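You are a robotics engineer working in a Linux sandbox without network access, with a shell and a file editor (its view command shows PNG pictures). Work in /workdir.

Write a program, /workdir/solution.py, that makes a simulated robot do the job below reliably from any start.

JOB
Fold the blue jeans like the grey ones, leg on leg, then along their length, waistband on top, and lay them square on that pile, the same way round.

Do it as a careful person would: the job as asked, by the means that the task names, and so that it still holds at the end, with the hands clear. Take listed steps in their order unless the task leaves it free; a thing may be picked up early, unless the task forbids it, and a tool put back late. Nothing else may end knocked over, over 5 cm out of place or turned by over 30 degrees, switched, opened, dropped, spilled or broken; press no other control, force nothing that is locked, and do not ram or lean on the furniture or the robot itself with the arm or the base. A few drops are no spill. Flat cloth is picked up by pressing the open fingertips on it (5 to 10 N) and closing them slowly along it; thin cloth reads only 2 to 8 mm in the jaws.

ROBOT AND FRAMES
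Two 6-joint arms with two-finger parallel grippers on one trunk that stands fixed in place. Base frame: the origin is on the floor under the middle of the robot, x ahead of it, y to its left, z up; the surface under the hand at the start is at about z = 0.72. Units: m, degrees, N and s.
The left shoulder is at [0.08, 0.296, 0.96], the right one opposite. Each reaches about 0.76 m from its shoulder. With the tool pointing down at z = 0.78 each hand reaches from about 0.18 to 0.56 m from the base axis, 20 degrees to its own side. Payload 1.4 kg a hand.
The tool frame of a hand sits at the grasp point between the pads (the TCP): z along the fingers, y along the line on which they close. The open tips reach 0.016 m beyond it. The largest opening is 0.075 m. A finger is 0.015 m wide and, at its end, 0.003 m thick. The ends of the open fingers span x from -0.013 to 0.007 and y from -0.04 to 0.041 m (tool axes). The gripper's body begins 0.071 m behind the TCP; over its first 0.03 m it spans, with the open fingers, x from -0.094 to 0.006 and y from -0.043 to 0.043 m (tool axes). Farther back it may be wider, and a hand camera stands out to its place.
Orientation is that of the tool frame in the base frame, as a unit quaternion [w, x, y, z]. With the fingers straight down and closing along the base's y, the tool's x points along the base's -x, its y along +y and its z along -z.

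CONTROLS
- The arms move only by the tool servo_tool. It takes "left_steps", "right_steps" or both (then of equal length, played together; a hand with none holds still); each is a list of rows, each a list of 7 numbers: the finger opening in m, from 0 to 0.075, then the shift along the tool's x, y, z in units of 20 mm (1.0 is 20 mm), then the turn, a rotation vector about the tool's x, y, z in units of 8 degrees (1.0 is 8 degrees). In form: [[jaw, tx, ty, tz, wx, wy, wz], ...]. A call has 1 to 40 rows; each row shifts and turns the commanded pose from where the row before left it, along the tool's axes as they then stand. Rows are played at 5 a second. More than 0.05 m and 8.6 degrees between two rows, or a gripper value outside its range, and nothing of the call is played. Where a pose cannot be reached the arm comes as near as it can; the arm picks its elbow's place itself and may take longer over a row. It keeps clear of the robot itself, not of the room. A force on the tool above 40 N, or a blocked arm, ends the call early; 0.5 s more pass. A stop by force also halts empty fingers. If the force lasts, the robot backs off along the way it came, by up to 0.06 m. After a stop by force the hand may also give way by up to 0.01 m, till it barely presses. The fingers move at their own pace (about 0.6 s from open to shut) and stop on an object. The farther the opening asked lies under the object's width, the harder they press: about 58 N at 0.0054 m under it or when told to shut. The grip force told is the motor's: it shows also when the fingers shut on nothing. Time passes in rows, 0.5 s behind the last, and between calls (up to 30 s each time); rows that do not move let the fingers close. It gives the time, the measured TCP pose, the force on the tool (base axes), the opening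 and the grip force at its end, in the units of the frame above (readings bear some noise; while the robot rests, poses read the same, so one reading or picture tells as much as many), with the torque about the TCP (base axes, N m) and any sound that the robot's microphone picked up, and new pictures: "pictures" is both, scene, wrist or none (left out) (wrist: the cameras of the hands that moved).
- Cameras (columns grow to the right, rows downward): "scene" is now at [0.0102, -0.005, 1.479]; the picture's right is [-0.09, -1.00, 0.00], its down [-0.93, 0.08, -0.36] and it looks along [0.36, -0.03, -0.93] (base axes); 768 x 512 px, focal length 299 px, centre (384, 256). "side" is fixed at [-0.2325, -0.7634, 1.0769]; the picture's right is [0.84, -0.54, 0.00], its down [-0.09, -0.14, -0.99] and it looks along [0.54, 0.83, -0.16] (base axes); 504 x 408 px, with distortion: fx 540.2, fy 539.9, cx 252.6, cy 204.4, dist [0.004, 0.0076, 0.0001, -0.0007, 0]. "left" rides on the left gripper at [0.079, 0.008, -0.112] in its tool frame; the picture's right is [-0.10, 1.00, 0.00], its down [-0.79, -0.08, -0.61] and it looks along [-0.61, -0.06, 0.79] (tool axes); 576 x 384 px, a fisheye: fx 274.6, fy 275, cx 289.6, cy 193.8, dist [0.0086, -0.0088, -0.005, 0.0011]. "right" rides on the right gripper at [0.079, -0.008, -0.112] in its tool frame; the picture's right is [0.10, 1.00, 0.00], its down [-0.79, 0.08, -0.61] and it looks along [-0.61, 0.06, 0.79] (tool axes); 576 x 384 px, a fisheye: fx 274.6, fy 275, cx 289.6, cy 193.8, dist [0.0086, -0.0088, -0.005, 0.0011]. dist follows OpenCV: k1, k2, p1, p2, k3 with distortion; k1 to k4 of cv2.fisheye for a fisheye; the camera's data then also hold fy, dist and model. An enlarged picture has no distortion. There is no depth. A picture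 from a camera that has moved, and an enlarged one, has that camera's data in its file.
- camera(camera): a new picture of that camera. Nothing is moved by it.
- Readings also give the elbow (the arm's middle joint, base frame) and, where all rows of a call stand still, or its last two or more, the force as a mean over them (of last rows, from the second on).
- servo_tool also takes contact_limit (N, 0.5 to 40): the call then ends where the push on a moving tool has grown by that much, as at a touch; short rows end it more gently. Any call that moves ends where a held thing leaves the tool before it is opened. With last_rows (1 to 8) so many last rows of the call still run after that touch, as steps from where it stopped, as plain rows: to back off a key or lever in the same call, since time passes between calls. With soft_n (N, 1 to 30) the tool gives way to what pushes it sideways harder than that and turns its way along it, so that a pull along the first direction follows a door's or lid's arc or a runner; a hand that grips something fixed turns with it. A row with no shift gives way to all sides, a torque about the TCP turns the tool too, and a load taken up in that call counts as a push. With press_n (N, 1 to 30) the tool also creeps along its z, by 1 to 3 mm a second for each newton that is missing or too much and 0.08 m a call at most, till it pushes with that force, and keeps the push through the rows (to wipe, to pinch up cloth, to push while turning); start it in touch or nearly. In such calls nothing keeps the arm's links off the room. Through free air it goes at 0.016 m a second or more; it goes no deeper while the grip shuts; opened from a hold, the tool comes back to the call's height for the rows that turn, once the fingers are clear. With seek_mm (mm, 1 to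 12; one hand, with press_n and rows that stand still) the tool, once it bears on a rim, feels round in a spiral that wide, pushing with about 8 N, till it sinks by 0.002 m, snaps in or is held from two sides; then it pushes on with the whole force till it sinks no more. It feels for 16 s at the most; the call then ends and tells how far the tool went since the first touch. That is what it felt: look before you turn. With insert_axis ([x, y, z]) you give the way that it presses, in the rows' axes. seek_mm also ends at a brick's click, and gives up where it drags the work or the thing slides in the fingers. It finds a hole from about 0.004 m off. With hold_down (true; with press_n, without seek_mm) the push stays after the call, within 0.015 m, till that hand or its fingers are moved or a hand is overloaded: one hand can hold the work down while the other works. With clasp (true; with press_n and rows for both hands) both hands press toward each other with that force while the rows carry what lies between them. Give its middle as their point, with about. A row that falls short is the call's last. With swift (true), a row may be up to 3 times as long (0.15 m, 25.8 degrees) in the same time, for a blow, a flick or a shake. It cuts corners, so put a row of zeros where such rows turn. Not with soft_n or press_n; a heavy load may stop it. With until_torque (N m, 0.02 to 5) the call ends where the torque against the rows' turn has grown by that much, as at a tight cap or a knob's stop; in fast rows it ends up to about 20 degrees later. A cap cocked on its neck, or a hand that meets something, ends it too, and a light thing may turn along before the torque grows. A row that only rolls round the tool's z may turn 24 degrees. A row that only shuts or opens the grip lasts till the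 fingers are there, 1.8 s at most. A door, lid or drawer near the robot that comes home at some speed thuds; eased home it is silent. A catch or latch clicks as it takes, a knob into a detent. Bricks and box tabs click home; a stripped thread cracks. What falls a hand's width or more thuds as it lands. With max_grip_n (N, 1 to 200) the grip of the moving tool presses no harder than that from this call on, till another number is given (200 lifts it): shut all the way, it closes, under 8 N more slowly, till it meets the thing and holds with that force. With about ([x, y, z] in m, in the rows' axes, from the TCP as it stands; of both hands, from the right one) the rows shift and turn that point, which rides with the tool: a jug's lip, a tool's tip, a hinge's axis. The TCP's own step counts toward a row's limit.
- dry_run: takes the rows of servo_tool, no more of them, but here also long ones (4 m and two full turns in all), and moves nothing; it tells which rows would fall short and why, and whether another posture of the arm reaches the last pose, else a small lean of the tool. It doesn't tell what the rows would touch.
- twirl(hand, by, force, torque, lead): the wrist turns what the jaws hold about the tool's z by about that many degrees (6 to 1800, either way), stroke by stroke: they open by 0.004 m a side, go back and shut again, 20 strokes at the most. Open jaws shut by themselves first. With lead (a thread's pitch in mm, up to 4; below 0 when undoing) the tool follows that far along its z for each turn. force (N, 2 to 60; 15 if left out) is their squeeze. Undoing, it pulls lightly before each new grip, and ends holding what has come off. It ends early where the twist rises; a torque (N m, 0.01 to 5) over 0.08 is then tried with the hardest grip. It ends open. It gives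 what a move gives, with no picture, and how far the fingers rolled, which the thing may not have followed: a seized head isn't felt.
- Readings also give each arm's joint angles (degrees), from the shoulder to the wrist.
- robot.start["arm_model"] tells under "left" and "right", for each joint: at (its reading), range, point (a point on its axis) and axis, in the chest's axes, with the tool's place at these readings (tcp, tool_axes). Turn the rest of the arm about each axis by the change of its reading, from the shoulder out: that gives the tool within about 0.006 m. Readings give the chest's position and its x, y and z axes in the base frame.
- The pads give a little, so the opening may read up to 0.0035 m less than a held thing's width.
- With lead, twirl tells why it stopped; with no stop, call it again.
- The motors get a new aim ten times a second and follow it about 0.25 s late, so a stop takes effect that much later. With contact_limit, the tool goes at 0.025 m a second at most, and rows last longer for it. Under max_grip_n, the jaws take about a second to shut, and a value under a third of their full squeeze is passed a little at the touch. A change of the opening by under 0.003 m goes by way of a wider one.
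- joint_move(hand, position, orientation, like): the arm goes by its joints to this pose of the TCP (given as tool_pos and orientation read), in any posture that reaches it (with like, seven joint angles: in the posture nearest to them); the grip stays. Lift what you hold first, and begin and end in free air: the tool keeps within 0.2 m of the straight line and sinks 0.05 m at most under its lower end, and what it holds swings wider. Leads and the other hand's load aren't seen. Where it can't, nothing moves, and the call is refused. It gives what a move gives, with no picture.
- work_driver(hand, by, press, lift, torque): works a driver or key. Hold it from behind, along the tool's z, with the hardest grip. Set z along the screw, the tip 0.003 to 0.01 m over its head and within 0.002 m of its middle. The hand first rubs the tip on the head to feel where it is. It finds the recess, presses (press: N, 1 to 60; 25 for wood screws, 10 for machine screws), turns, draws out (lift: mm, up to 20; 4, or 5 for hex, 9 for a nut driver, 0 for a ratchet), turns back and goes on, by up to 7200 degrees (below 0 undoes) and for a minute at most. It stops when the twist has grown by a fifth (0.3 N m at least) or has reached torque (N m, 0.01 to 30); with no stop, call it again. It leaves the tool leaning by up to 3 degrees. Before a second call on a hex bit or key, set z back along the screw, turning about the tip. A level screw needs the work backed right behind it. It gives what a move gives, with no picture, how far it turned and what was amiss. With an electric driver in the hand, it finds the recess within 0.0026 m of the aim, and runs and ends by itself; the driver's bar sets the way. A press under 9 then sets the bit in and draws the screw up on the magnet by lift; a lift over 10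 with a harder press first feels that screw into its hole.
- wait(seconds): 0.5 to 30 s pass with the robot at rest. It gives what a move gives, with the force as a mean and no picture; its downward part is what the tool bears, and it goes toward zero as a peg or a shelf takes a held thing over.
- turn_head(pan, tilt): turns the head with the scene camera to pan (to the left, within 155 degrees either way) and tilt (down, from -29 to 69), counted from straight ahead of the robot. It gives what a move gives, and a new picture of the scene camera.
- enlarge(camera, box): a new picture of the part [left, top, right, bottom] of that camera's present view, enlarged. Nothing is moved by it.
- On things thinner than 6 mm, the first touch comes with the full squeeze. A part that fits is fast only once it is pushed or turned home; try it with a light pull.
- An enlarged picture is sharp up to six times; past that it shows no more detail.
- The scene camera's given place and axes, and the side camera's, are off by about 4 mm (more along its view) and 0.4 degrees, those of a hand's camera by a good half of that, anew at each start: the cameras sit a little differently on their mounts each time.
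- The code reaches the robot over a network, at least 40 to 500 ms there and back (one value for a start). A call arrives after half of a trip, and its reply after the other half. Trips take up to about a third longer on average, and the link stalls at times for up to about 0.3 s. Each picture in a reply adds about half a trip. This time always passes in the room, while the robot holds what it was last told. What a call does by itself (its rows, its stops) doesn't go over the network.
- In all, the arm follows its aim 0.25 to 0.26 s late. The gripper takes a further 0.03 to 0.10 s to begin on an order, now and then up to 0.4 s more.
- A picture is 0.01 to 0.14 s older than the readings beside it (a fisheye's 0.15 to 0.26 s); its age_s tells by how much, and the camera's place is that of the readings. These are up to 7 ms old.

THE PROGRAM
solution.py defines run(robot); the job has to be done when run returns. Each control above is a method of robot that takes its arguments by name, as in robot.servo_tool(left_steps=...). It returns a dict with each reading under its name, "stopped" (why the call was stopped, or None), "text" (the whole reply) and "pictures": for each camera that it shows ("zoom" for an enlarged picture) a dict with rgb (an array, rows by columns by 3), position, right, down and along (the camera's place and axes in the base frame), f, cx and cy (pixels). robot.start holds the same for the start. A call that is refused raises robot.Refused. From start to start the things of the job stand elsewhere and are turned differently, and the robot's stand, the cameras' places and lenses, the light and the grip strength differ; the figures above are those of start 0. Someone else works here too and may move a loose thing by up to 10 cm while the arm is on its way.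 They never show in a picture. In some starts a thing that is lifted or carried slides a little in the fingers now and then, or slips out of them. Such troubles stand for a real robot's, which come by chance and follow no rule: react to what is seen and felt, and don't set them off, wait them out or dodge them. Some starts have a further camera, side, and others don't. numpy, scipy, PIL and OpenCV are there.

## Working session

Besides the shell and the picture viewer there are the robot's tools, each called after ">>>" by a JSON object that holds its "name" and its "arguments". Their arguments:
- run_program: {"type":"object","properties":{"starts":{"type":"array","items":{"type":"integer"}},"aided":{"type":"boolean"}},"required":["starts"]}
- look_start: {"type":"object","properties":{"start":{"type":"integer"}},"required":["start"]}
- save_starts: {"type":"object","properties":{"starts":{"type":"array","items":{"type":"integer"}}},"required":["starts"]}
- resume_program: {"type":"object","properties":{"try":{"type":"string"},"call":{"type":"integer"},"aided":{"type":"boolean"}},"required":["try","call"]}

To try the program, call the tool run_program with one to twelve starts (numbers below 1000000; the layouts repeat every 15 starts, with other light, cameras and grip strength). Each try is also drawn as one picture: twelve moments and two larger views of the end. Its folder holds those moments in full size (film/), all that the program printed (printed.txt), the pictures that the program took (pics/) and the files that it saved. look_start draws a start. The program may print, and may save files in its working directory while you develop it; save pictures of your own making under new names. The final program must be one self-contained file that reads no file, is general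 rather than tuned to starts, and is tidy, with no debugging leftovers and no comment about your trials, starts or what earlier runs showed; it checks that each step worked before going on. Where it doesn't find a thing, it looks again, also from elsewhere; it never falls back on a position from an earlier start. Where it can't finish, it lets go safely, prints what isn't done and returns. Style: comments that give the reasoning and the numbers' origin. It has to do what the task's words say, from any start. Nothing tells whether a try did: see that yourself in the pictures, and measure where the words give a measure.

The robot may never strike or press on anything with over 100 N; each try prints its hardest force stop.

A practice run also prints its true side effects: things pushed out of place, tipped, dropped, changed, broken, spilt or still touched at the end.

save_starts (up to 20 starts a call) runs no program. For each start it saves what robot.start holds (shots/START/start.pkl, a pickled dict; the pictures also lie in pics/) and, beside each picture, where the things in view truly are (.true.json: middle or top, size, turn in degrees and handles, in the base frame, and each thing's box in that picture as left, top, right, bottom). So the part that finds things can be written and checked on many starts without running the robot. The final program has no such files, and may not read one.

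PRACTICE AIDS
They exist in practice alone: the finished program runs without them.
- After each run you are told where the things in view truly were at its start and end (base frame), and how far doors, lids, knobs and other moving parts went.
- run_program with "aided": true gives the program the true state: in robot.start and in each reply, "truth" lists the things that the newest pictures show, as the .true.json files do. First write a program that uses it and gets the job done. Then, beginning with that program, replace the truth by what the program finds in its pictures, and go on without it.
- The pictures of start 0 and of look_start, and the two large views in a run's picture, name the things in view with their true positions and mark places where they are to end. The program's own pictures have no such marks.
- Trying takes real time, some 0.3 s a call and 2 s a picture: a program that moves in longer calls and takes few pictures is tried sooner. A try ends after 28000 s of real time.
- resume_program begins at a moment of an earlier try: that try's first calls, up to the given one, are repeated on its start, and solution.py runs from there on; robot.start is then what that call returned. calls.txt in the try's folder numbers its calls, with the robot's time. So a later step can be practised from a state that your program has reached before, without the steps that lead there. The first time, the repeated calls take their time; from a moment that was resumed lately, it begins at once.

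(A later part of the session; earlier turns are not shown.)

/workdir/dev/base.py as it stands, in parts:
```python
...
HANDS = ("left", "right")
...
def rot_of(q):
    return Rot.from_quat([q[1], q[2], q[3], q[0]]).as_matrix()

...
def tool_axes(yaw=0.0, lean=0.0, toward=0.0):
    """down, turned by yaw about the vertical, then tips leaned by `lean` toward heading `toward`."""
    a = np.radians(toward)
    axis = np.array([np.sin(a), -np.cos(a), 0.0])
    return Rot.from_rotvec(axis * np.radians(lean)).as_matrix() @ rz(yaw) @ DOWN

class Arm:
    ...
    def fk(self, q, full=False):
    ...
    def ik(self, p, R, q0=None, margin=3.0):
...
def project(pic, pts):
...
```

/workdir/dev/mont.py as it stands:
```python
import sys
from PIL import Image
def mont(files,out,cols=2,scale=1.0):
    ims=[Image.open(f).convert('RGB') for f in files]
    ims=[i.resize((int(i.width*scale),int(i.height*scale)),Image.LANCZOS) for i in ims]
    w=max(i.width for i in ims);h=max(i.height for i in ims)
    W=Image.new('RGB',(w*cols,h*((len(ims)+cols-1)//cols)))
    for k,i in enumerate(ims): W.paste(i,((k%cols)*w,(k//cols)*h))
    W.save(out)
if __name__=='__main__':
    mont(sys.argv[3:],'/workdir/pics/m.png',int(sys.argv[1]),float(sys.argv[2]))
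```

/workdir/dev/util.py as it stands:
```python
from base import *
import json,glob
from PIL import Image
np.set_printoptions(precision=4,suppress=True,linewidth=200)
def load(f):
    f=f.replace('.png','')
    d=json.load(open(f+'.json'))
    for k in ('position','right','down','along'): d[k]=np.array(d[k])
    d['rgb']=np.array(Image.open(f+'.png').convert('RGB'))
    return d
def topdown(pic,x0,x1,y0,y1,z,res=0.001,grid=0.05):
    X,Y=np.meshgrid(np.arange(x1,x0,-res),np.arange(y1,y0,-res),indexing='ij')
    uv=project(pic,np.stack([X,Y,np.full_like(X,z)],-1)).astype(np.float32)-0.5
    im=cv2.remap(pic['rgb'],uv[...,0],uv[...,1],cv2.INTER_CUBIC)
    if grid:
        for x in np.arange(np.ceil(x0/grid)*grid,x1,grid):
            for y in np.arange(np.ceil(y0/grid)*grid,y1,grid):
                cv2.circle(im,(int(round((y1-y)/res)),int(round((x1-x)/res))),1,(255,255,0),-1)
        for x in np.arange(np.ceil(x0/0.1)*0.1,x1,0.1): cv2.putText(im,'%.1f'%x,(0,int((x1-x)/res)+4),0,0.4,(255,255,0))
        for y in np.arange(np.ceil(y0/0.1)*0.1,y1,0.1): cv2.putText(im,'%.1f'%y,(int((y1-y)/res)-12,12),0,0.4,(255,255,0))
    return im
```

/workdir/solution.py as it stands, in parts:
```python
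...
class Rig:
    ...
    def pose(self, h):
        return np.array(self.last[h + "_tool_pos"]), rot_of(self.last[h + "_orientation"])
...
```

```bash
cd /workdir/dev && cat > handcal.py <<'EOF'
from util import *
import pickle
from scipy.spatial import cKDTree
from scipy.ndimage import map_coordinates
def chroma(rgb):
    f=cv2.GaussianBlur(rgb.astype(np.float32),(0,0),0.8)+2
    return np.log(f[...,2]/f[...,0])
# template
z=load('../runs/004_start4/pics/005_zoom')
res=0.001
a=topdown(z,0.2,0.68,-0.28,0.55,0.726,res,0)
m=(chroma(a)>-0.1).astype(np.uint8)
c=max(cv2.findContours(m,cv2.RETR_EXTERNAL,cv2.CHAIN_APPROX_NONE)[0],key=len)[:,0]
T=np.c_[0.68-c[:,1]*res,0.55-c[:,0]*res]
meas=np.array([(0.340,0.5),(0.238,-0.211),(0.645,-0.232),(0.613,0.485)]);tru=np.array([[0.336,0.497],[0.229,-0.214],[0.634,-0.237],[0.612,0.482]])
H=cv2.getPerspectiveTransform(meas.astype('f'),tru.astype('f'))
T=cv2.perspectiveTransform(T[None].astype('f'),H)[0]-[0.452,0.129]
np.save('template.npy',T)
def rays(pic,uv):
    x=(uv[:,0]-pic['cx'])/pic['f'];y=(uv[:,1]-pic['cy'])/pic['fy']
    rd=np.hypot(x,y)+1e-9;th=rd.copy();k=pic['dist']
    for _ in range(6): th=rd/(1+k[0]*th**2+k[1]*th**4+k[2]*th**6+k[3]*th**8)
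    s=np.sin(th)/rd
    return np.outer(x*s,pic['right'])+np.outer(y*s,pic['down'])+np.outer(np.cos(th),pic['along'])
if __name__=='__main__':
  for s,cen in ((4,(0.452,0.129)),(6,(0.452,-0.012)),(8,(0.523,0.059))):
    _,log=pickle.load(open(f'../runs/006_start{s}/log.pkl','rb'))
    for h in HANDS:
        fs=sorted(glob.glob(f'../runs/006_start{s}/pics/*_{h}.png'))
        for k,f in enumerate(fs):
            pic=load(f)
            st=pickle.load(open(f'../shots/{s}/start.pkl','rb'))
            r=st if k==0 else log[(k-1)*7][2]
            tcp=np.array(r[h+'_tool_pos']);R=rot_of(r[h+'_orientation'])
            ch=chroma(pic['rgb']); br=pic['rgb'].max(2)
            blue=(ch>0.08)&(br>50); wood=(ch<-0.45)&(br>60)
            k5=np.ones((5,5),np.uint8)
            mid=(ch>-0.25).astype(np.uint8)
            edge=(mid-cv2.erode(mid,np.ones((3,3),np.uint8))>0)&(cv2.dilate(blue.astype(np.uint8),k5)>0)&(cv2.dilate(wood.astype(np.uint8),k5)>0)
            v,u=np.nonzero(edge); d=rays(pic,np.c_[u,v]+0.5)
            if len(u)<150: continue
            tree=cKDTree(T+cen)
            def resid(x):
                Q=Rot.from_rotvec(x[:3]).as_matrix(); o=tcp+x[3:]+Q@(pic['position']-tcp); dd=d@Q.T
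                l=(0.726-o[2])/np.minimum(dd[:,2],-0.05)
                return np.r_[tree.query((o+dd*l[:,None])[:,:2])[0]*(-dd[:,2])/l*0.2,x[3:]*0.2]
            x=np.zeros(6)
            for fsn in (0.02,0.005,0.001): x=least_squares(resid,x,loss='soft_l1',f_scale=fsn,x_scale=0.01).x
            print(s,h,k,len(u),'rot(base)',np.degrees(x[:3]).round(1),'rot(tool)',np.degrees(R.T@x[:3]).round(1),'dp',(x[3:]*1000).round(1),'res %.1f'%(1000*np.median(resid(x))),np.round(r[h+'_joint angles']))
EOF
python3 handcal.py
```

```text
4 left 0 1274 rot(base) [-1.3  0.7  0.4] rot(tool) [ 1.3  0.7 -0.4] dp [-5.1 -4.9  4.6] res 0.3 [  4.  13.   0. 101.  66.  90.   4.]
4 left 1 627 rot(base) [-1.   1.4 -1.8] rot(tool) [-0.3  1.8  1.7] dp [  4.5 -17.1   6.5] res 0.4 [-26.  53.   0.  54.  68.  89.  26.]
4 left 2 787 rot(base) [-0.9  0.8 -0.1] rot(tool) [ 0.6  1.  -0.2] dp [-1.2 -0.5 -4.8] res 0.2 [  4.  26.   0. 104.  26.  91.  20.]
4 left 3 1140 rot(base) [-1.4  0.5 -1.2] rot(tool) [1.  0.9 1.4] dp [-3.9 -3.   3.7] res 0.3 [  4.  15.   0. 106.  64.  90.  27.]
4 left 4 589 rot(base) [-0.3 -2.1 -0.1] rot(tool) [ 1.1 -1.8  0. ] dp [  1.7 -18.3  11.3] res 0.3 [-28.  36.   0.  78.  54.  83.  -4.]
4 left 5 675 rot(base) [-1.   0.6 -0.5] rot(tool) [ 1.2  0.  -0. ] dp [-6.9  5.5  6.6] res 0.2 [-11.  55.   0.  43.  53.  85. -36.]
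4 left 6 878 rot(base) [-1.7  0.2  0.9] rot(tool) [ 1.1 -1.1 -1.3] dp [-11.   -9.7   6.6] res 0.3 [ -5.  57.   0.  38.  72.  90. -60.]
4 right 0 342 rot(base) [ 0.9 -0.6  0.2] rot(tool) [-0.9 -0.6 -0.2] dp [-5.3 -1.1 -3.5] res 0.3 [47. 23.  0. 88. 69. 90. 46.]
4 right 1 293 rot(base) [ 1.1 -3.   2. ] rot(tool) [-2.7 -1.7 -1.9] dp [-16.8   6.5  -7.2] res 0.2 [ 8. 38.  0. 76. 64. 91. 43.]
4 right 2 325 rot(base) [ 2.4  2.1 -1.9] rot(tool) [-2.   1.6  2.7] dp [-21.2   8.6   3.3] res 0.3 [  6.  52.   0.  58.  47.  92. -10.]
4 right 3 166 rot(base) [0.6 0.7 0.9] rot(tool) [-0.8  0.7 -0.7] dp [-1.4  1.9 -1.2] res 0.2 [ -2.  20.   0. 100.  44.  90.   2.]
4 right 4 254 rot(base) [-0.4  1.2  0.8] rot(tool) [ 0.6  1.1 -0.9] dp [-3.  -2.4 -1.5] res 0.2 [ -6.  -3.   0. 126.  23.  86.  30.]
4 right 5 343 rot(base) [0.  0.7 2.3] rot(tool) [-1.1  0.6 -2.1] dp [ -4.4 -10.9  -2.6] res 0.2 [ 19.   5.   0. 115.  37.  97.  11.]
4 right 6 499 rot(base) [ 1.6 -2.6  0.5] rot(tool) [ 0.7 -3.  -0.4] dp [ 1.3 -1.6 -4. ] res 0.2 [  4.  16.   0. 109.  50.  90. -43.]
6 left 0 1356 rot(base) [-1.   0.  -3.2] rot(tool) [ 1.1 -0.   3.2] dp [-4.4 -3.8 -2.4] res 0.2 [30. 14.  0. 92. 74. 91. 29.]
6 left 1 285 rot(base) [-1.2 -0.4 -4.7] rot(tool) [1.4 1.  4.5] dp [  0.5 -14.9   1.9] res 0.3 [-26.  52.   0.  55.  67.  89.  26.]
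6 left 2 831 rot(base) [ 1.  -0.8 -2.8] rot(tool) [ 0.4 -0.7  3. ] dp [-5.4 -3.2 -1.4] res 0.3 [  3.  26.   0. 104.  27.  90.  20.]
6 left 3 1174 rot(base) [-1.5 -0.  -5.8] rot(tool) [1.  0.3 5.9] dp [-2.   3.1 -2.6] res 0.3 [  4.  16.   0. 106.  63.  90.  26.]
6 left 4 368 rot(base) [ 1.  -2.7 -3.2] rot(tool) [ 0.9 -2.5  3.4] dp [ -1.7 -12.1  11.1] res 0.2 [-28.  36.   0.  78.  54.  83.  -4.]
6 left 5 583 rot(base) [ 1.2  0.1 -3.3] rot(tool) [ 0.5 -0.1  3.5] dp [2.1 3.5 7.7] res 0.2 [-10.  56.   0.  42.  53.  85. -36.]
6 left 6 1091 rot(base) [-0.4 -1.5 -3. ] rot(tool) [-0.7 -1.7  2.8] dp [ 3.  -7.4  4.6] res 0.3 [ -5.  56.   0.  40.  73.  90. -60.]
6 right 0 1528 rot(base) [-1.8  2.3 -1.1] rot(tool) [1.8 2.3 1.1] dp [-1.  -9.4 -0.2] res 0.2 [23. 24.  0. 86. 70. 89. 22.]
6 right 1 1291 rot(base) [-0.6  2.9  0.4] rot(tool) [ 2.1  2.1 -0.4] dp [-6.4 -2.   3.1] res 0.3 [ 8. 38.  0. 76. 65. 90. 42.]
6 right 2 1100 rot(base) [ 0.9  2.7 -3.1] rot(tool) [-0.4  2.7  3.2] dp [-22.7   0.  -12.4] res 0.3 [ 6. 53.  0. 59. 47. 92. -9.]
6 right 3 1094 rot(base) [-0.3  4.5  0.3] rot(tool) [ 0.5  4.5 -0.3] dp [-6.4  0.3 -6.1] res 0.2 [-2. 21.  0. 99. 45. 90.  2.]
6 right 4 758 rot(base) [ 0.4  4.8 -0.6] rot(tool) [2.7 3.9 0.8] dp [-8.7 -3.4 -7.5] res 0.2 [ -6.  -3.   0. 126.  23.  86.  30.]
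6 right 5 1422 rot(base) [-1.9  4.5  0.3] rot(tool) [ 1.1  4.6 -1. ] dp [ -4.9 -14.5  -8.7] res 0.3 [ 20.   5.   0. 115.  37.  97.  11.]
6 right 6 1221 rot(base) [-0.2  2.7 -0.9] rot(tool) [-1.7  2.   0.9] dp [-3.4 -4.4 -2.8] res 0.3 [  4.  16.   0. 109.  50.  90. -43.]
8 left 0 1223 rot(base) [0.6 4.2 6.8] rot(tool) [-0.5  4.1 -6.9] dp [-2.6 -0.7 -2.8] res 0.2 [27.  9.  0. 94. 77. 89. 26.]
8 left 1 584 rot(base) [-4.   5.3  5.1] rot(tool) [-2.1  6.1 -5.4] dp [ 16.7 -20.4  12.3] res 0.4 [-26.  53.   0.  55.  67.  89.  26.]
8 left 2 1249 rot(base) [-3.5  3.8  5.4] rot(tool) [ 0.   3.9 -6.4] dp [  3.9  -1.5 -13.5] res 0.3 [  4.  26.   0. 104.  27.  91.  20.]
8 left 3 1283 rot(base) [-1.1  4.4  3.9] rot(tool) [-0.3  4.6 -3.8] dp [ 3.5  4.4 -5.8] res 0.2 [  4.  15.   0. 107.  63.  90.  26.]
8 left 4 730 rot(base) [-5.   1.5  4.7] rot(tool) [ 2.8  2.8 -5.8] dp [ 17.3 -20.1  -0.8] res 0.3 [-29.  36.   0.  78.  54.  83.  -4.]
8 left 5 906 rot(base) [-5.   3.3  5. ] rot(tool) [ 3.1  2.1 -6.8] dp [-13.   -5.2 -13.2] res 0.2 [-11.  54.   0.  44.  52.  85. -36.]
8 left 6 1300 rot(base) [-3.7  4.9  7.5] rot(tool) [ 5.3  1.4 -8. ] dp [-24.2 -19.7 -16.4] res 0.3 [ -5.  57.   0.  38.  72.  90. -60.]
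8 right 0 1460 rot(base) [ 0.2 -3.8 -1.5] rot(tool) [-0.2 -3.8  1.5] dp [-2.2  0.8 -5.6] res 0.3 [34. 22.  0. 90. 68. 89. 34.]
8 right 1 1342 rot(base) [-0.8 -3.2 -0.3] rot(tool) [-1.1 -3.1  0.3] dp [-7.6  4.1 -2. ] res 0.3 [ 8. 38.  0. 76. 65. 90. 42.]
8 right 2 1021 rot(base) [ 1.4 -1.8 -4. ] rot(tool) [ 0.8 -1.7  4.3] dp [-16.1   9.3  -4.3] res 0.2 [ 6. 50.  0. 58. 47. 92. -9.]
8 right 3 1020 rot(base) [-1.4 -1.6 -0.4] rot(tool) [ 1.3 -1.7  0.1] dp [-3.8 -0.8 -0.4] res 0.2 [-2. 21.  0. 99. 45. 90.  2.]
8 right 4 641 rot(base) [-0.3 -1.7 -0.4] rot(tool) [-0.6 -1.7  0.2] dp [ -4.4 -12.7  -1.5] res 0.2 [ -6.  -3.   0. 126.  23.  86.  30.]
8 right 5 1472 rot(base) [-0.3 -2.7 -0.2] rot(tool) [ 0.6 -2.6  0. ] dp [-2.5 -6.9  4.5] res 0.2 [ 20.   5.   0. 114.  37.  97.  11.]
8 right 6 1089 rot(base) [-0.8 -4.5 -1.3] rot(tool) [ 4.  -2.4  1.2] dp [ 2.3 -0.  -1.1] res 0.3 [  4.  16.   0. 109.  50.  90. -43.]
```

```bash
cd /workdir/dev && cat > fitarm3.py <<'EOF'
from util import *
import pickle
for s in (4,8):
    st=pickle.load(open(f'../shots/{s}/start.pkl','rb'))
    _,log=pickle.load(open(f'../runs/006_start{s}/log.pkl','rb'))
    for h in HANDS:
        a=Arm(st,h); D=[];Fs=[];Js=[];Jw=[]
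        for prev,cmd,r in log:
            q=np.array(r[h+'_joint angles'])[a.use]
            qc,e=a.ik(*cmd[h],q,0)
            p,R,pts,axs=a.fk(q,True)
            D.append(np.radians(qc-q));Fs.append(np.r_[r[h+'_force'],r[h+'_ft_torque']]);Js.append(np.r_[np.cross(axs,p-pts).T,axs.T]);Jw.append(np.cross(axs,pts[3]-pts).T)
        D,Fs,Js,Jw=map(np.array,(D,Fs,Js,Jw))
        def fit(M,name):
            A=np.concatenate([m*d[None,:m.shape[1]] for m,d in zip(M,D)])
            k=np.linalg.lstsq(A,Fs[:,:3].ravel(),rcond=None)[0]; print(s,h,name,k,((A@k-Fs[:,:3].ravel()).reshape(-1,3)).std(0))
        fit([-np.linalg.inv(J[:3,:3].T) for J in Js],'tcp3')
        fit([-np.linalg.inv(J[:3,:3].T) for J in Jw],'wrist3')
        fit([-np.linalg.pinv(J[:3].T) for J in Js],'pinv')
        for w in (0.03,0.1,0.3,1):
            fit([-(np.linalg.solve(J@J.T+np.diag([0,0,0,w,w,w])*10,J))[:3] for J in Js],'damp%g'%w)
EOF
python3 fitarm3.py
```

```text
4 left tcp3 [36.7924 15.0644 53.9518] [3.6187 1.1531 2.7578]
4 left wrist3 [38.3446 38.4795 17.5459] [2.2137 0.7925 0.9942]
4 left pinv [  8.7421  25.0052 161.977    1.1785 -15.2333 156.894 ] [3.613  1.2185 1.6622]
4 left damp0.03 [ 18.4725  38.4322  70.4099   2.256  -14.8418  16.1673] [3.0177 1.0405 1.4857]
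4 left damp0.1 [  6.4039  31.7972 110.1752   0.8288 -14.8924  32.0014] [3.3771 1.1949 1.5559]
4 left damp0.3 [ -5.7384  27.8097 138.1062   1.1765 -12.6737  70.1775] [3.5183 1.2916 1.5824]
4 left damp1 [ -5.6226  25.9429 153.5356   1.2752 -14.1354 123.7612] [3.5729 1.2923 1.6208]
4 right tcp3 [37.8924 10.7083 58.1902] [3.1004 0.864  2.2416]
4 right wrist3 [31.9436 36.8072  9.9892] [2.2832 0.6805 1.1385]
4 right pinv [ 40.9475  16.1752 158.8428 -15.4727  16.6436  72.7145] [2.8241 0.8856 1.217 ]
4 right damp0.03 [34.2769 31.8624 77.4125 -9.8646  9.17    2.6225] [2.3797 0.7183 1.2256]
4 right damp0.1 [ 41.4385  24.3757 113.8785 -15.4476  39.1043  10.1355] [2.6285 0.7825 1.2819]
4 right damp0.3 [ 38.0412  20.0511 139.6271 -15.3259  21.0163  25.5009] [2.752  0.853  1.2418]
4 right damp1 [ 36.7003  17.5916 152.7937 -15.2854  17.6391  50.4974] [2.7977 0.891  1.2219]
8 left tcp3 [22.9191  7.5336 54.0651] [2.7921 1.2675 2.3869]
8 left wrist3 [23.8215 27.6466 15.1119] [2.4323 1.0245 0.9537]
8 left pinv [ 15.126   20.6354 161.5019   9.1912 -19.8349  46.0484] [2.9727 1.1177 1.2324]
8 left damp0.03 [ 19.079   35.3169  66.5077   6.556  -68.5048  11.1926] [2.5196 1.0129 1.171 ]
8 left damp0.1 [ 16.5047  28.8424 108.4936   7.6141 -43.0106  11.292 ] [2.8453 1.0458 1.2177]
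8 left damp0.3 [ 12.5828  24.1743 137.9005   8.5471 -22.192   19.6018] [2.9449 1.0994 1.2189]
8 left damp1 [ 11.6688  21.8154 153.4252   9.0117 -19.5162  34.4174] [2.9677 1.1175 1.225 ]
8 right tcp3 [42.6772 11.7454 36.2697] [3.4001 0.868  2.4882]
8 right wrist3 [38.1437 48.5064 -0.7768] [2.4458 0.7086 1.9778]
8 right pinv [ 53.0594  17.155  138.286    2.0777   1.3299   1.2461] [2.8109 0.7547 1.116 ]
8 right damp0.03 [43.8393 33.2541 62.0654  1.227  30.327  -0.1607] [2.1757 0.64   1.0324]
8 right damp0.1 [50.3291 25.8453 96.4237  0.8732 12.7866  2.2646] [2.4949 0.7054 1.0898]
8 right damp0.3 [ 50.9765  20.9372 119.8688   1.5345   3.2912   3.7177] [2.6795 0.7348 1.1003]
8 right damp1 [ 52.1669  18.4006 132.0306   1.8753   1.849    3.6223] [2.7673 0.7483 1.1091]
```

```bash
cd /workdir/dev && cat > rig.py <<'EOF'

np.set_printoptions(precision=4, suppress=True, linewidth=200)
TABLE = 0.72
TIP = 0.016
LAG = np.array([0.35, 1.35, 1.0, 1.2, 0.6, 1.0])
STIFF = np.array([80.0, 80, 80, 20, 10, 10])
SIDE = {'left': 1, 'right': -1}
def P(*a): return np.array(a, float)
def angle_between(A, B):
    return np.degrees(Rot.from_matrix(A.T @ B).magnitude())
def blend(a, b, t):
    return (a[0] + (b[0] - a[0]) * t, Rot.from_rotvec(Rot.from_matrix(b[1] @ a[1].T).as_rotvec() * t).as_matrix() @ a[1])

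class Hand:
    def __init__(self, start, name):
        self.name = name
        self.arm = Arm(start, name)
        self.sent = (np.array(start[name + "_tool_pos"]), rot_of(start[name + "_orientation"]))
        self.q = np.array(start[name + "_joint angles"])[self.arm.use]
        self.aim = (self.sent[0] + TIP * self.sent[1][:, 2], self.sent[1])
        self.slack = np.zeros(6)
        self.push = np.zeros(3)
        w = start[name + "_gripper_width"]
        self.jaw = 0.0 if start[name + "_grip_force"] > 10 else min(w, 0.075)
    def command(self, pose):
        q, miss = self.arm.ik(pose[0] - TIP * pose[1][:, 2], pose[1], self.q, 5.0)
        if miss > 0.003: print('   !! ik miss', self.name, pose[0], round(miss, 4), q.round(0))
        self.slack = np.clip(self.slack + np.clip((q - self.q) / 0.3, -1, 1), -1, 1)
        self.q, self.aim = q, pose
        p, R, pts, axs = self.arm.fk(q, True)
        load = np.degrees(np.cross(axs, pose[0] - pts) @ self.push / STIFF)
        qc = np.clip(q + LAG * self.slack + load, self.arm.range[:, 0] + 1, self.arm.range[:, 1] - 1)
        return self.arm.fk(qc)
    def row(self, pose):
        (p0, R0), self.sent = self.sent, pose
        return [float(self.jaw), *(R0.T @ (pose[0] - p0) / 0.02).tolist(), *(np.degrees(Rot.from_matrix(R0.T @ pose[1]).as_rotvec()) / 8).tolist()]

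class Rig:
    def __init__(self, robot):
        self.robot = robot
        self.last = robot.start
        self.hand = {h: Hand(robot.start, h) for h in HANDS}
    def tip(self, h):
        R = rot_of(self.last[h + "_orientation"])
        return np.array(self.last[h + "_tool_pos"]) + TIP * R[:, 2], R
    def report(self, tag, hands=HANDS):
        r = self.last
        for h in hands:
            p, R = self.tip(h); a = self.hand[h].aim
            print('%-6s t=%.1f %s'%(tag,r['time'],h[0].upper()), p.round(3), 'err', ((p - a[0])*1000).round(0), np.degrees(Rot.from_matrix(R @ a[1].T).as_rotvec()).round(0), 'F', r[h + '_force'], 'w', r[h + '_gripper_width'], r['stopped'] or '')
    def play(self, paths, jaws=None, pushes=None, tag='', **opts):
        rows = {h: [] for h in paths}
        for k in range(len(next(iter(paths.values())))):
            goal = {}
            for h in paths:
                hand = self.hand[h]
                if jaws and h in jaws: hand.jaw = jaws[h][k]
                if pushes and h in pushes: hand.push = pushes[h][k]
                goal[h] = (hand.sent, hand.command(paths[h][k]))
            n = int(np.ceil(max(max(np.linalg.norm(a[0] - b[0]) / 0.048, angle_between(a[1], b[1]) / 8.3, 1) for a, b in goal.values())))
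            for h, (a, b) in goal.items():
                rows[h] += [self.hand[h].row(blend(a, b, (i + 1) / n)) for i in range(n)]
        n = len(next(iter(rows.values())))
        for i in range(0, n, 40):
            self.last = self.robot.servo_tool(**{h + "_steps": r[i:i + 40] for h, r in rows.items()}, **opts)
            extra=[l for l in self.last['text'].split('\n') if not l.startswith(('left_','right_','time','chest','head','left joints','right joints'))]
            if extra: print('   TEXT', extra)
            if self.last["stopped"]: break
        if tag: self.report(tag, paths)
        return self.last
    def go(self, step=0.035, turn=6.5, jaw=None, tag='go', rest=0, opts={}, **ways):
        ways = {h: [self.hand[h].aim] + (w if isinstance(w, list) else [w]) for h, w in ways.items()}
        m = len(next(iter(ways.values())))
        paths = {h: [] for h in ways}
        for k in range(1, m):
            n = max(max(np.linalg.norm(w[k][0] - w[k - 1][0]) / step, angle_between(w[k][1], w[k - 1][1]) / turn) for w in ways.values())
            n = max(1, int(np.ceil(n - 1e-6)))
            for h, w in ways.items():
                paths[h] += [blend(w[k - 1], w[k], (i + 1) / n) for i in range(n)]
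        for h in ways:
            paths[h] += paths[h][-1:] * rest
            self.hand[h].push = np.zeros(3)
            if jaw is not None: self.hand[h].jaw = jaw
        return self.play(paths, tag=tag, **opts)
    def still(self, hands, jaws, force=None, tag='still', **opts):
        pushes = None if force is None else {h: [P(0, 0, -f) for f in np.broadcast_to(force, len(jaws))] for h in hands}
        return self.play({h: [self.hand[h].aim] * len(jaws) for h in hands}, {h: jaws for h in hands}, pushes, tag=tag, **opts)
    def zoom(self, x0, x1, y0, y1, z=0.74):
        pic = self.scene
        uv = project(pic, [[x, y, z] for x in (x0, x1) for y in (y0, y1)])
        b = [int(v) for v in (*np.maximum(uv.min(0),0), *np.minimum(uv.max(0),[767,511]))]
        return self.robot.enlarge(camera='scene', box=b)['pictures']['zoom']
    def park(self, hands=HANDS):
        self.go(tag='', **{h: [(P(0.33,0.45*SIDE[h],0.95), tool_axes(30*SIDE[h])), (P(0.15, 0.58 * SIDE[h], 0.97), tool_axes(65 * SIDE[h]))] for h in hands})
    def unpark(self, hands=HANDS):
        self.go(tag='', **{h: (P(0.33,0.45*SIDE[h],0.95), tool_axes(30*SIDE[h])) for h in hands})
EOF
cat > exp5.py <<'EOF'
def run(robot):
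    g=Rig(robot)
    g.scene=robot.turn_head(pan=0,tilt=62)['pictures']['scene']
    O=P(0.474,0.490,0); a=np.radians(-92.9); S=P(np.cos(a),np.sin(a),0); T=P(-S[1],S[0],0)
    J=lambda s,t,z:O+s*S+t*T+P(0,0,TABLE+z)
    RL=tool_axes(0,25,0); RR=tool_axes(0,25,0)
    sl,tl,sr,tr=0.09,0.145,0.675,0.185
    g.go(left=(J(sl,tl,0.05),RL),right=(J(sr,tr,0.05),RR),jaw=0.05)
    g.go(left=(J(sl,tl,0.003),RL),right=(J(sr,tr,0.003),RR),step=0.01)
    g.still(HANDS,[0.05]*3,[2,4,4],tag='press')
    g.still(HANDS,[0.05]*3,[6,7,7],tag='press',pictures='wrist')
    g.still(HANDS,list(np.linspace(0.045,0,8))+[0,0],tag='close',pictures='wrist')
    g.go(left=(J(sl,tl-0.01,0.05),RL),right=(J(sr,tr-0.01,0.05),RR),step=0.01,opts=dict(pictures='wrist'))
    L=[];R=[]
    ts=[(0.12,0.10),(0.05,0.12),(-0.02,0.115),(-0.07,0.10),(-0.12,0.075),(-0.16,0.045),(-0.185,0.015)]
    ths=[45,70,92,110,130,152,172]
    for k,(th,(t,z)) in enumerate(zip(ths,ts)):
        c,s=np.cos(np.radians(th)),np.sin(np.radians(th))
        Rm=tool_axes(0,25-40*(k+1)/7,0)
        L.append((J(sl,tl*c,0.005+0.9*tl*s),Rm)); R.append((J(sr,t,z),Rm))
    g.go(left=L[:3],right=R[:3],step=0.02,opts=dict(pictures='wrist'))
    g.zoom(0.2,0.7,-0.3,0.55)
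    g.go(left=L[3:],right=R[3:],step=0.02,opts=dict(pictures='wrist'))
    g.zoom(0.2,0.7,-0.3,0.55)
    g.still(HANDS,[0.02,0.04,0.05,0.05],tag='open')
    g.go(**{h:(g.hand[h].aim[0]+P(0.02,0,0.1),tool_axes()) for h in HANDS},step=0.02)
    g.park()
    g.zoom(0.2,0.7,-0.3,0.55)
EOF
cat base.py rig.py exp5.py > ../solution.py
cat > show.sh <<'EOF'
#!/bin/bash
# show.sh run cols scale [grep pattern]
cd /workdir; F=$(ls runs/$1*/pics/*.png | grep -v -e /000_ -e scene | grep -E "${4:-.}"); python3 dev/mont.py $2 $3 $F; echo $F | xargs -n1 basename | tr '\n' ' '; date
EOF
chmod +x show.sh; sed -i 's/ims=\[i.resize((int(i.width\*scale),int(i.height\*scale)),Image.LANCZOS) for i in ims\]/ims=[i.resize((int(768*scale),int(768*scale*i.height\/i.width)),Image.LANCZOS) for i in ims]/' mont.py
```

```text
(no output)
```

>>> {"name": "run_program", "arguments": {"starts": [4], "aided": true}}

```text
start 4: the program ran to its end; ended at 37 s after 15 calls; force stops 0; side effects: none; picture: runs/007_start4/film.png
truly, at the start (base frame, m): blue jeans middle [0.452, 0.129, 0.724]; folded grey jeans middle [0.423, -0.393, 0.76], turned -100.0 degrees; folded grey jeans middle [0.432, -0.394, 0.733], turned -102.0 degrees
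truly, at the end (base frame, m): blue jeans middle [0.338, 0.131, 0.728]; gold baseball topper middle [0.226, -0.846, 0.763], turned 45.0 degrees; gold acorn nut middle [0.322, -0.842, 0.74], turned 45.0 degrees; folded grey jeans middle [0.423, -0.393, 0.76], turned -100.0 degrees; folded grey jeans middle [0.432, -0.394, 0.733], turned -102.0 degrees
go     t=4.2 L [0.613 0.393 0.769] err [-1. -0. -1.] [ 1.  0. -0.] F [-8.4, -2.2, 0.5] w 0.05 
go     t=4.2 R [ 0.627 -0.194  0.769] err [ 3. -1. -1.] [-0. -0. -0.] F [-10.6, -2.6, 0.8] w 0.0501 
go     t=5.9 L [0.613 0.392 0.727] err [-1. -1.  4.] [ 0.  0. -1.] F [-2.6, -1.2, 4.8] w 0.05 
go     t=5.9 R [ 0.626 -0.195  0.725] err [ 1. -1.  2.] [-0. -0.  0.] F [0.1, -0.3, 2.5] w 0.0501 
press  t=7.1 L [0.613 0.392 0.726] err [-1. -1.  3.] [ 0.  0. -0.] F [0.3, -0.8, 8.4] w 0.0498 
press  t=7.1 R [ 0.625 -0.195  0.723] err [ 1. -1. -0.] [-0. -0.  0.] F [4.0, 0.5, 8.7] w 0.0501 
press  t=8.3 L [0.613 0.392 0.725] err [-2. -1.  2.] [ 0.  0. -1.] F [-2.9, -1.3, 11.9] w 0.0498 
press  t=8.3 R [ 0.625 -0.195  0.722] err [ 0. -1. -1.] [-0. -0.  0.] F [1.4, 0.7, 11.7] w 0.0501 
close  t=21.7 L [0.617 0.396 0.725] err [3. 4. 2.] [ 0. -1. -1.] F [-0.7, -0.7, 12.2] w 0.002 
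close  t=21.7 R [ 0.629 -0.191  0.722] err [ 4.  2. -1.] [ 1. -1.  1.] F [-3.6, 0.3, 11.4] w 0.0019 
go     t=23.5 L [0.6   0.392 0.762] err [-4. -1. -8.] [-1.  1. -1.] F [9.2, 2.1, -1.9] w 0.0019 
go     t=23.5 R [ 0.611 -0.19   0.761] err [-4.  3. -9.] [1. 1. 1.] F [10.1, 2.7, -1.6] w 0.0019 
go     t=26.5 L [0.463 0.393 0.85 ] err [-2. -8. -5.] [-1.  1. -1.] F [7.6, -0.4, -1.0] w 0.0019 
go     t=26.5 R [ 0.42  -0.18   0.831] err [ 0.  4. -4.] [ 1. -0. -0.] F [6.4, 2.0, -0.6] w 0.0019 
go     t=29.7 L [0.324 0.402 0.74 ] err [-2. -5. -3.] [-1. -0.  0.] F [-4.3, -2.8, 2.1] w 0.0019 
go     t=29.7 R [ 0.261 -0.171  0.734] err [ 6.  3. -1.] [ 0. -2. -1.] F [1.0, -1.1, 5.2] w 0.0019 
open   t=31.4 L [0.326 0.407 0.74 ] err [ 0. -1. -3.] [-0. -0. -0.] F [-4.6, -1.8, 1.7] w 0.0496 
open   t=31.4 R [ 0.255 -0.172  0.73 ] err [-0.  2. -5.] [ 0. -0. -1.] F [2.0, -0.2, 2.2] w 0.0494 
go     t=33.1 L [0.344 0.407 0.843] err [-2. -1.  0.] [ 0.  0. -0.] F [4.7, 0.4, 0.0] w 0.0496 
go     t=33.1 R [ 0.27  -0.176  0.834] err [-5. -1. -1.] [-0.  1. -0.] F [-0.1, -1.2, -2.2] w 0.0494
```

```bash
/workdir/dev/show.sh 007 4 0.5
```

```text
006_left.png 006_right.png 007_left.png 007_right.png 009_left.png 009_right.png 010_left.png 010_right.png 011_zoom.png 012_left.png 012_right.png 014_zoom.png 019_zoom.png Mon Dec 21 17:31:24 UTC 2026
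```

View /workdir/pics/m.png

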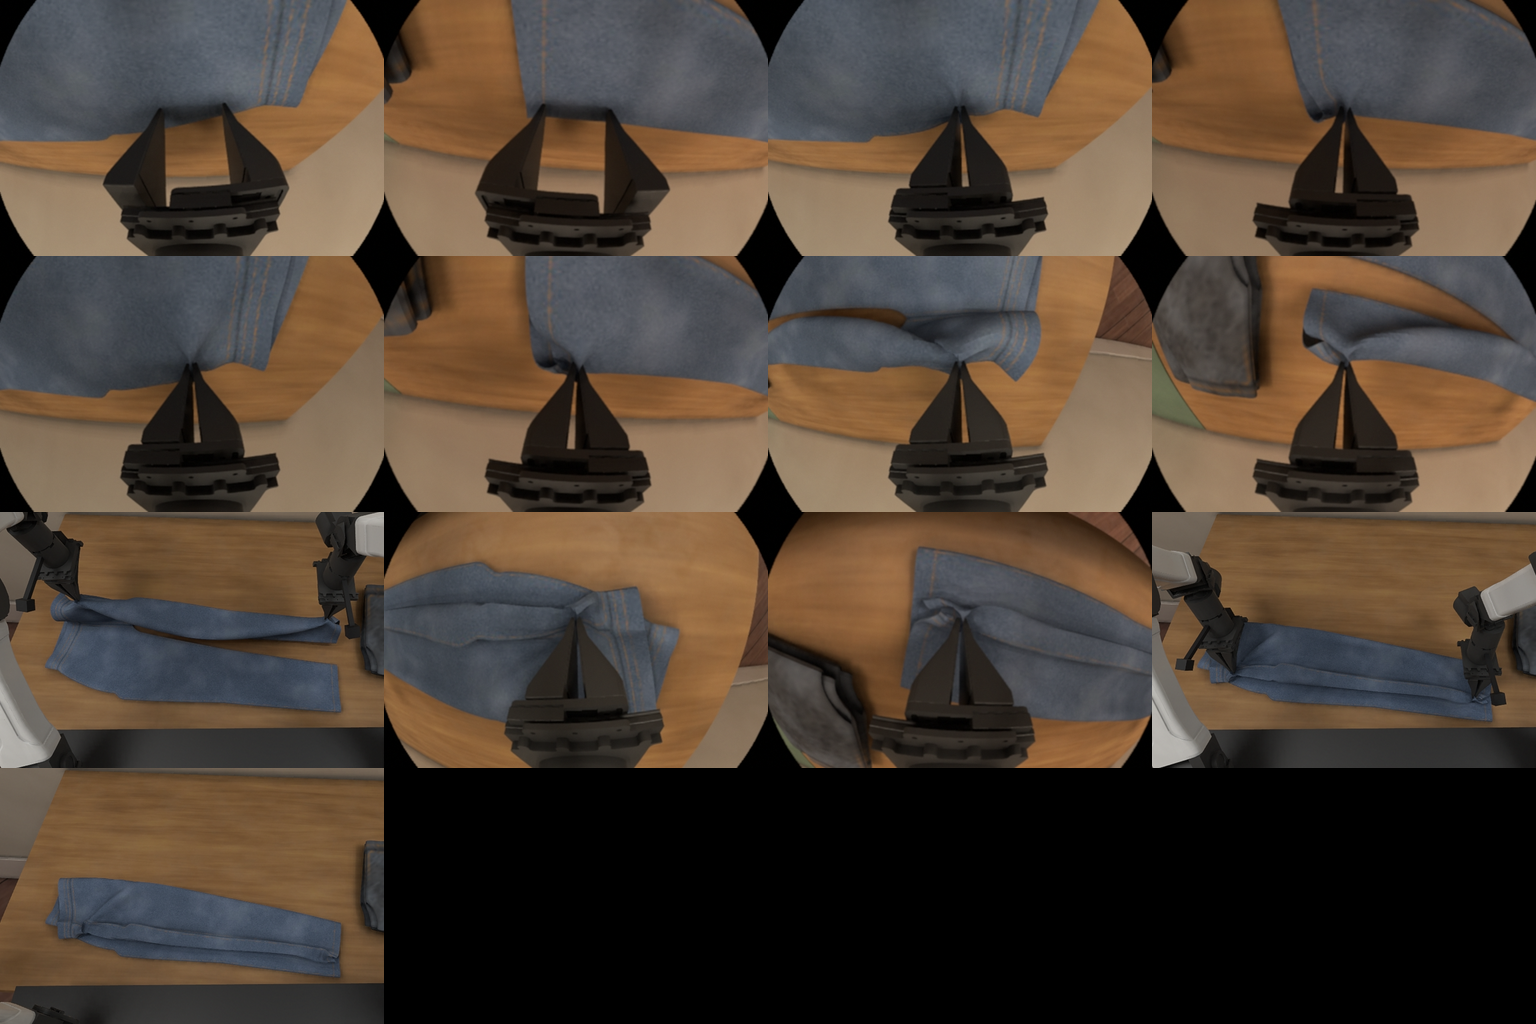

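```bash
cd /workdir/dev; cat > td.py <<'EOF'
from util import *
import sys
def td(files,box=(0.18,0.68,-0.28,0.55),z=0.728,res=0.001,cols=1,gain=1.4):
    ims=[]
    for k,f in enumerate(files):
        a=topdown(load(f),*box,z,res); a=np.clip(a*gain,0,255).astype(np.uint8); ims.append(a)
    while len(ims)%cols: ims.append(ims[0]*0)
    Image.fromarray(np.vstack([np.hstack(ims[i:i+cols]) for i in range(0,len(ims),cols)])).save('/workdir/pics/m.png')
if __name__=='__main__':
    td(sys.argv[1:])
EOF
python3 td.py ../runs/007_start4/pics/019_zoom.png; cat ../runs/007_start4/calls.txt
```

```text
1 1.2 s turn_head
2 4.2 s servo_tool
3 5.9 s servo_tool
4 7.1 s servo_tool
5 8.3 s servo_tool
6 21.7 s servo_tool
7 23.5 s servo_tool
8 26.5 s servo_tool
9 26.7 s enlarge
10 29.7 s servo_tool
11 29.8 s enlarge
12 31.4 s servo_tool
13 33.1 s servo_tool
14 36.9 s servo_tool
15 37.0 s enlarge
```

View /workdir/pics/m.png

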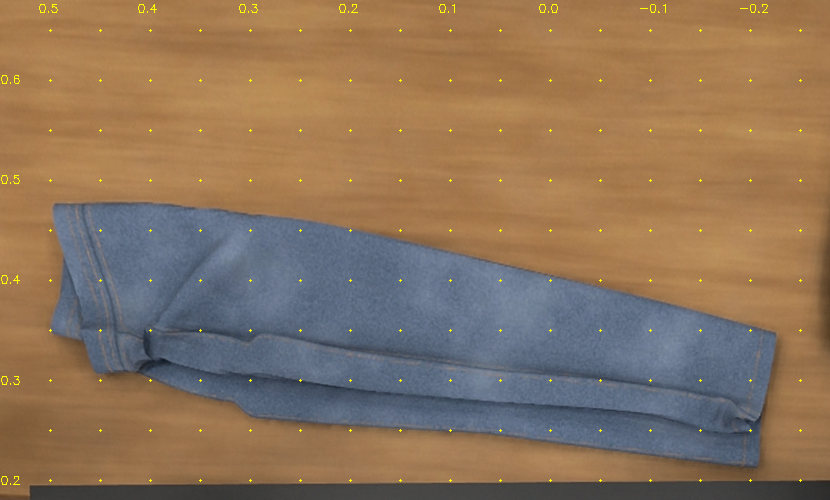

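```bash
cd /workdir/dev; python3 -c "
from util import *
T=np.load('template.npy')+[0.452,0.129]
O=np.array([0.474,0.490]); a=np.radians(-92.9); S=np.array([np.cos(a),np.sin(a)]); Tt=np.array([-S[1],S[0]])
s,t=(T-O)@S,(T-O)@Tt
print(s.min(),s.max())
for x in [0.01,0.03,0.05,0.08,0.1,0.12,0.14,0.16,0.18,0.2,0.22,0.25,0.3,0.35,0.4,0.45,0.5,0.55,0.6,0.65,0.7]:
    v=t[np.abs(s-x)<0.002]; print(x,v.max().round(3),v.min().round(3),v[v>0].min().round(3),v[v<0].max().round(3))
for y in [-0.19,-0.14,-0.09,-0.05,0,0.05,0.09,0.14,0.19]:
    v=s[np.abs(t-y)<0.002]; print(y,v.min().round(3),v.max().round(3))
"
cat > exp6.py <<'EOF'
def run(robot):
    g=Rig(robot)
    g.scene=robot.turn_head(pan=0,tilt=62)['pictures']['scene']
    O=P(0.474,0.490,0); a=np.radians(-92.9); S=P(np.cos(a),np.sin(a),0); T=P(-S[1],S[0],0)
    J=lambda s,t,z:O+s*S+t*T+P(0,0,TABLE+z)
    RL=tool_axes(8,25,8); RR=tool_axes(0,25,0)
    sl,tl,sr,tr=0.14,0.174,0.685,0.195
    g.go(left=(J(sl,tl,0.05),RL),right=(J(sr,tr,0.05),RR),jaw=0.035)
    g.go(left=(J(sl,tl,0.003),RL),right=(J(sr,tr,0.003),RR),step=0.01)
    g.still(HANDS,[0.035]*3,[2,4,4],tag='press',pictures='wrist')
    g.still(HANDS,[0.02,0.008,0],tag='close',pictures='wrist')
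    sl+=0.008; sr-=0.008
    g.go(left=(J(sl,tl-0.01,0.05),RL),right=(J(sr,tr-0.01,0.05),RR),step=0.015)
    L=[];R=[]
    ts=[(0.12,0.115),(0.05,0.135),(-0.02,0.13),(-0.08,0.11),(-0.13,0.08),(-0.17,0.045),(-0.2,0.012)]
    ths=[45,70,92,110,130,152,174]
    for k,(th,(t,z)) in enumerate(zip(ths,ts)):
        c,s=np.cos(np.radians(th)),np.sin(np.radians(th))
        u=(k+1)/7
        L.append((J(sl,tl*c,0.005+0.88*tl*s),tool_axes(8-16*u,25-10*u,0))); R.append((J(sr,t,z),tool_axes(0,25-25*u,0)))
    g.go(left=L[:3],right=R[:3],step=0.025,opts=dict(pictures='wrist'))
    g.zoom(0.2,0.7,-0.3,0.55)
    g.go(left=L[3:],right=R[3:],step=0.025,opts=dict(pictures='wrist'))
    g.zoom(0.2,0.7,-0.3,0.55)
    g.still(HANDS,[0.03],tag='open')
    g.go(**{h:(g.hand[h].aim[0]+P(0.0,0,0.08),tool_axes()) for h in HANDS},step=0.02)
    g.park()
    g.zoom(0.2,0.7,-0.3,0.55)
EOF
cat base.py rig.py exp6.py > ../solution.py
```

```text
-0.002716772577549457 0.7207990765287856
0.01 0.139 -0.14 0.138 -0.139
0.03 0.137 -0.142 0.137 -0.141
0.05 0.147 -0.152 0.146 -0.151
0.08 0.159 -0.166 0.158 -0.165
0.1 0.167 -0.173 0.166 -0.172
0.12 0.173 -0.18 0.172 -0.179
0.14 0.178 -0.186 0.178 -0.185
0.16 0.181 -0.189 0.18 -0.189
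0.18 0.182 -0.191 0.182 -0.191
0.2 0.192 -0.201 0.003 -0.016
0.22 0.197 -0.205 0.013 -0.026
0.25 0.196 -0.205 0.018 -0.031
0.3 0.195 -0.205 0.027 -0.04
0.35 0.192 -0.202 0.035 -0.048
0.4 0.19 -0.201 0.043 -0.057
0.45 0.188 -0.2 0.05 -0.064
0.5 0.19 -0.202 0.055 -0.07
0.55 0.191 -0.205 0.061 -0.076
0.6 0.191 -0.206 0.066 -0.082
0.65 0.193 -0.208 0.07 -0.088
0.7 0.195 -0.21 0.074 -0.092
-0.19 0.159 0.719
-0.14 0.001 0.716
-0.09 0.006 0.694
-0.05 0.005 0.369
0 0.005 0.197
0.05 0.004 0.467
0.09 0.004 0.719
0.14 -0.0 0.719
0.19 0.196 0.72
```

>>> {"name": "run_program", "arguments": {"starts": [4], "aided": true}}

```text
start 4: the program ran to its end; ended at 23 s after 14 calls; force stops 0; side effects: none; picture: runs/008_start4/film.png
truly, at the start (base frame, m): blue jeans middle [0.452, 0.129, 0.724]; folded grey jeans middle [0.423, -0.393, 0.76], turned -100.0 degrees; folded grey jeans middle [0.432, -0.394, 0.733], turned -102.0 degrees
truly, at the end (base frame, m): blue jeans middle [0.453, 0.129, 0.723]; gold acorn nut middle [0.322, -0.842, 0.74], turned 45.0 degrees; folded grey jeans middle [0.423, -0.393, 0.76], turned -100.0 degrees; folded grey jeans middle [0.432, -0.394, 0.733], turned -102.0 degrees
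go     t=4.5 L [0.646 0.339 0.772] err [ 5. -2.  2.] [-0. -1.  0.] F [-10.8, -1.0, 0.2] w 0.035 
go     t=4.5 R [ 0.637 -0.205  0.77 ] err [ 3. -1. -0.] [ 0. -1. -0.] F [-10.8, -2.4, 0.8] w 0.0351 
go     t=6.0 L [0.64  0.339 0.728] err [-0. -2.  5.] [-0. -0.  0.] F [0.3, -0.7, 3.4] w 0.035 
go     t=6.0 R [ 0.635 -0.206  0.725] err [ 1. -2.  2.] [-0. -0.  0.] F [-0.7, -0.4, 2.6] w 0.0351 
press  t=7.2 L [0.64  0.339 0.726] err [-1. -2.  3.] [-0.  0.  0.] F [1.6, -0.8, 8.3] w 0.035 
press  t=7.2 R [ 0.635 -0.206  0.723] err [ 1. -2. -0.] [-0. -0.  0.] F [0.9, 1.6, 6.8] w 0.0351 
close  t=9.6 L [0.641 0.343 0.726] err [1. 2. 3.] [ 0. -0.  1.] F [2.6, -0.2, 8.9] w 0.0 
close  t=9.6 R [ 0.636 -0.206  0.723] err [ 2. -2. -0.] [-0. -1.  0.] F [-2.8, 0.0, 6.6] w 0.0002 
   TEXT ['stopped in row 4 (left hand): the held thing left the tool; the commanded pose is now the measured one']
go     t=11.2 L [0.627 0.338 0.76 ] err [ -4.   4. -10.] [0. 1. 1.] F [-7.4, -0.8, 1.2] w 0.0 stopped in row 4 (left hand): the held thing left the tool; the commanded pose is now the measured one
go     t=11.2 R [ 0.623 -0.199  0.761] err [-1. -3. -9.] [ 0.  1. -0.] F [-8.6, -1.4, 1.8] w 0.0002 stopped in row 4 (left hand): the held thing left the tool; the commanded pose is now the measured one
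go     t=13.8 L [0.463 0.35  0.847] err [  2.   7. -31.] [ 0.  1. -0.] F [5.6, -0.2, 0.7] w 0.0 
go     t=13.8 R [ 0.423 -0.196  0.82 ] err [  4. -11. -30.] [-0.  1.  0.] F [5.5, 1.4, -0.1] w 0.0002 
   TEXT ["right hand out of reach, approached as far as the arm can: row 10 (row 10: the arm would meet the robot's body; short by 0.011 m and 1.0 degrees)"]
go     t=16.5 L [0.301 0.358 0.749] err [7. 7. 8.] [-1.  1.  1.] F [0.5, -2.3, 2.0] w 0.0 
go     t=16.5 R [ 0.27  -0.19   0.732] err [ 30. -14.   0.] [-0. -2.  0.] F [0.1, -1.6, 1.8] w 0.0002 
open   t=17.6 L [0.307 0.36  0.75 ] err [14. 10.  9.] [-0. -0.  1.] F [1.1, -2.0, 1.9] w 0.0302 
open   t=17.6 R [ 0.27  -0.19   0.731] err [ 30. -14.  -1.] [-0. -2.  0.] F [2.0, -1.2, 2.1] w 0.0302 
go     t=19.0 L [0.322 0.362 0.836] err [29. 11. 15.] [ 0. -4.  1.] F [-4.0, 0.9, -0.6] w 0.0302 
go     t=19.0 R [ 0.274 -0.186  0.817] err [ 34. -10.   5.] [ 1. -4.  0.] F [0.2, -1.1, -2.5] w 0.0302
```

```bash
/workdir/dev/show.sh 008 4 0.5
```

```text
004_left.png 004_right.png 006_left.png 006_right.png 008_left.png 008_right.png 010_zoom.png 011_left.png 011_right.png 012_zoom.png 017_zoom.png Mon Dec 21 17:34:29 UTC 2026
```

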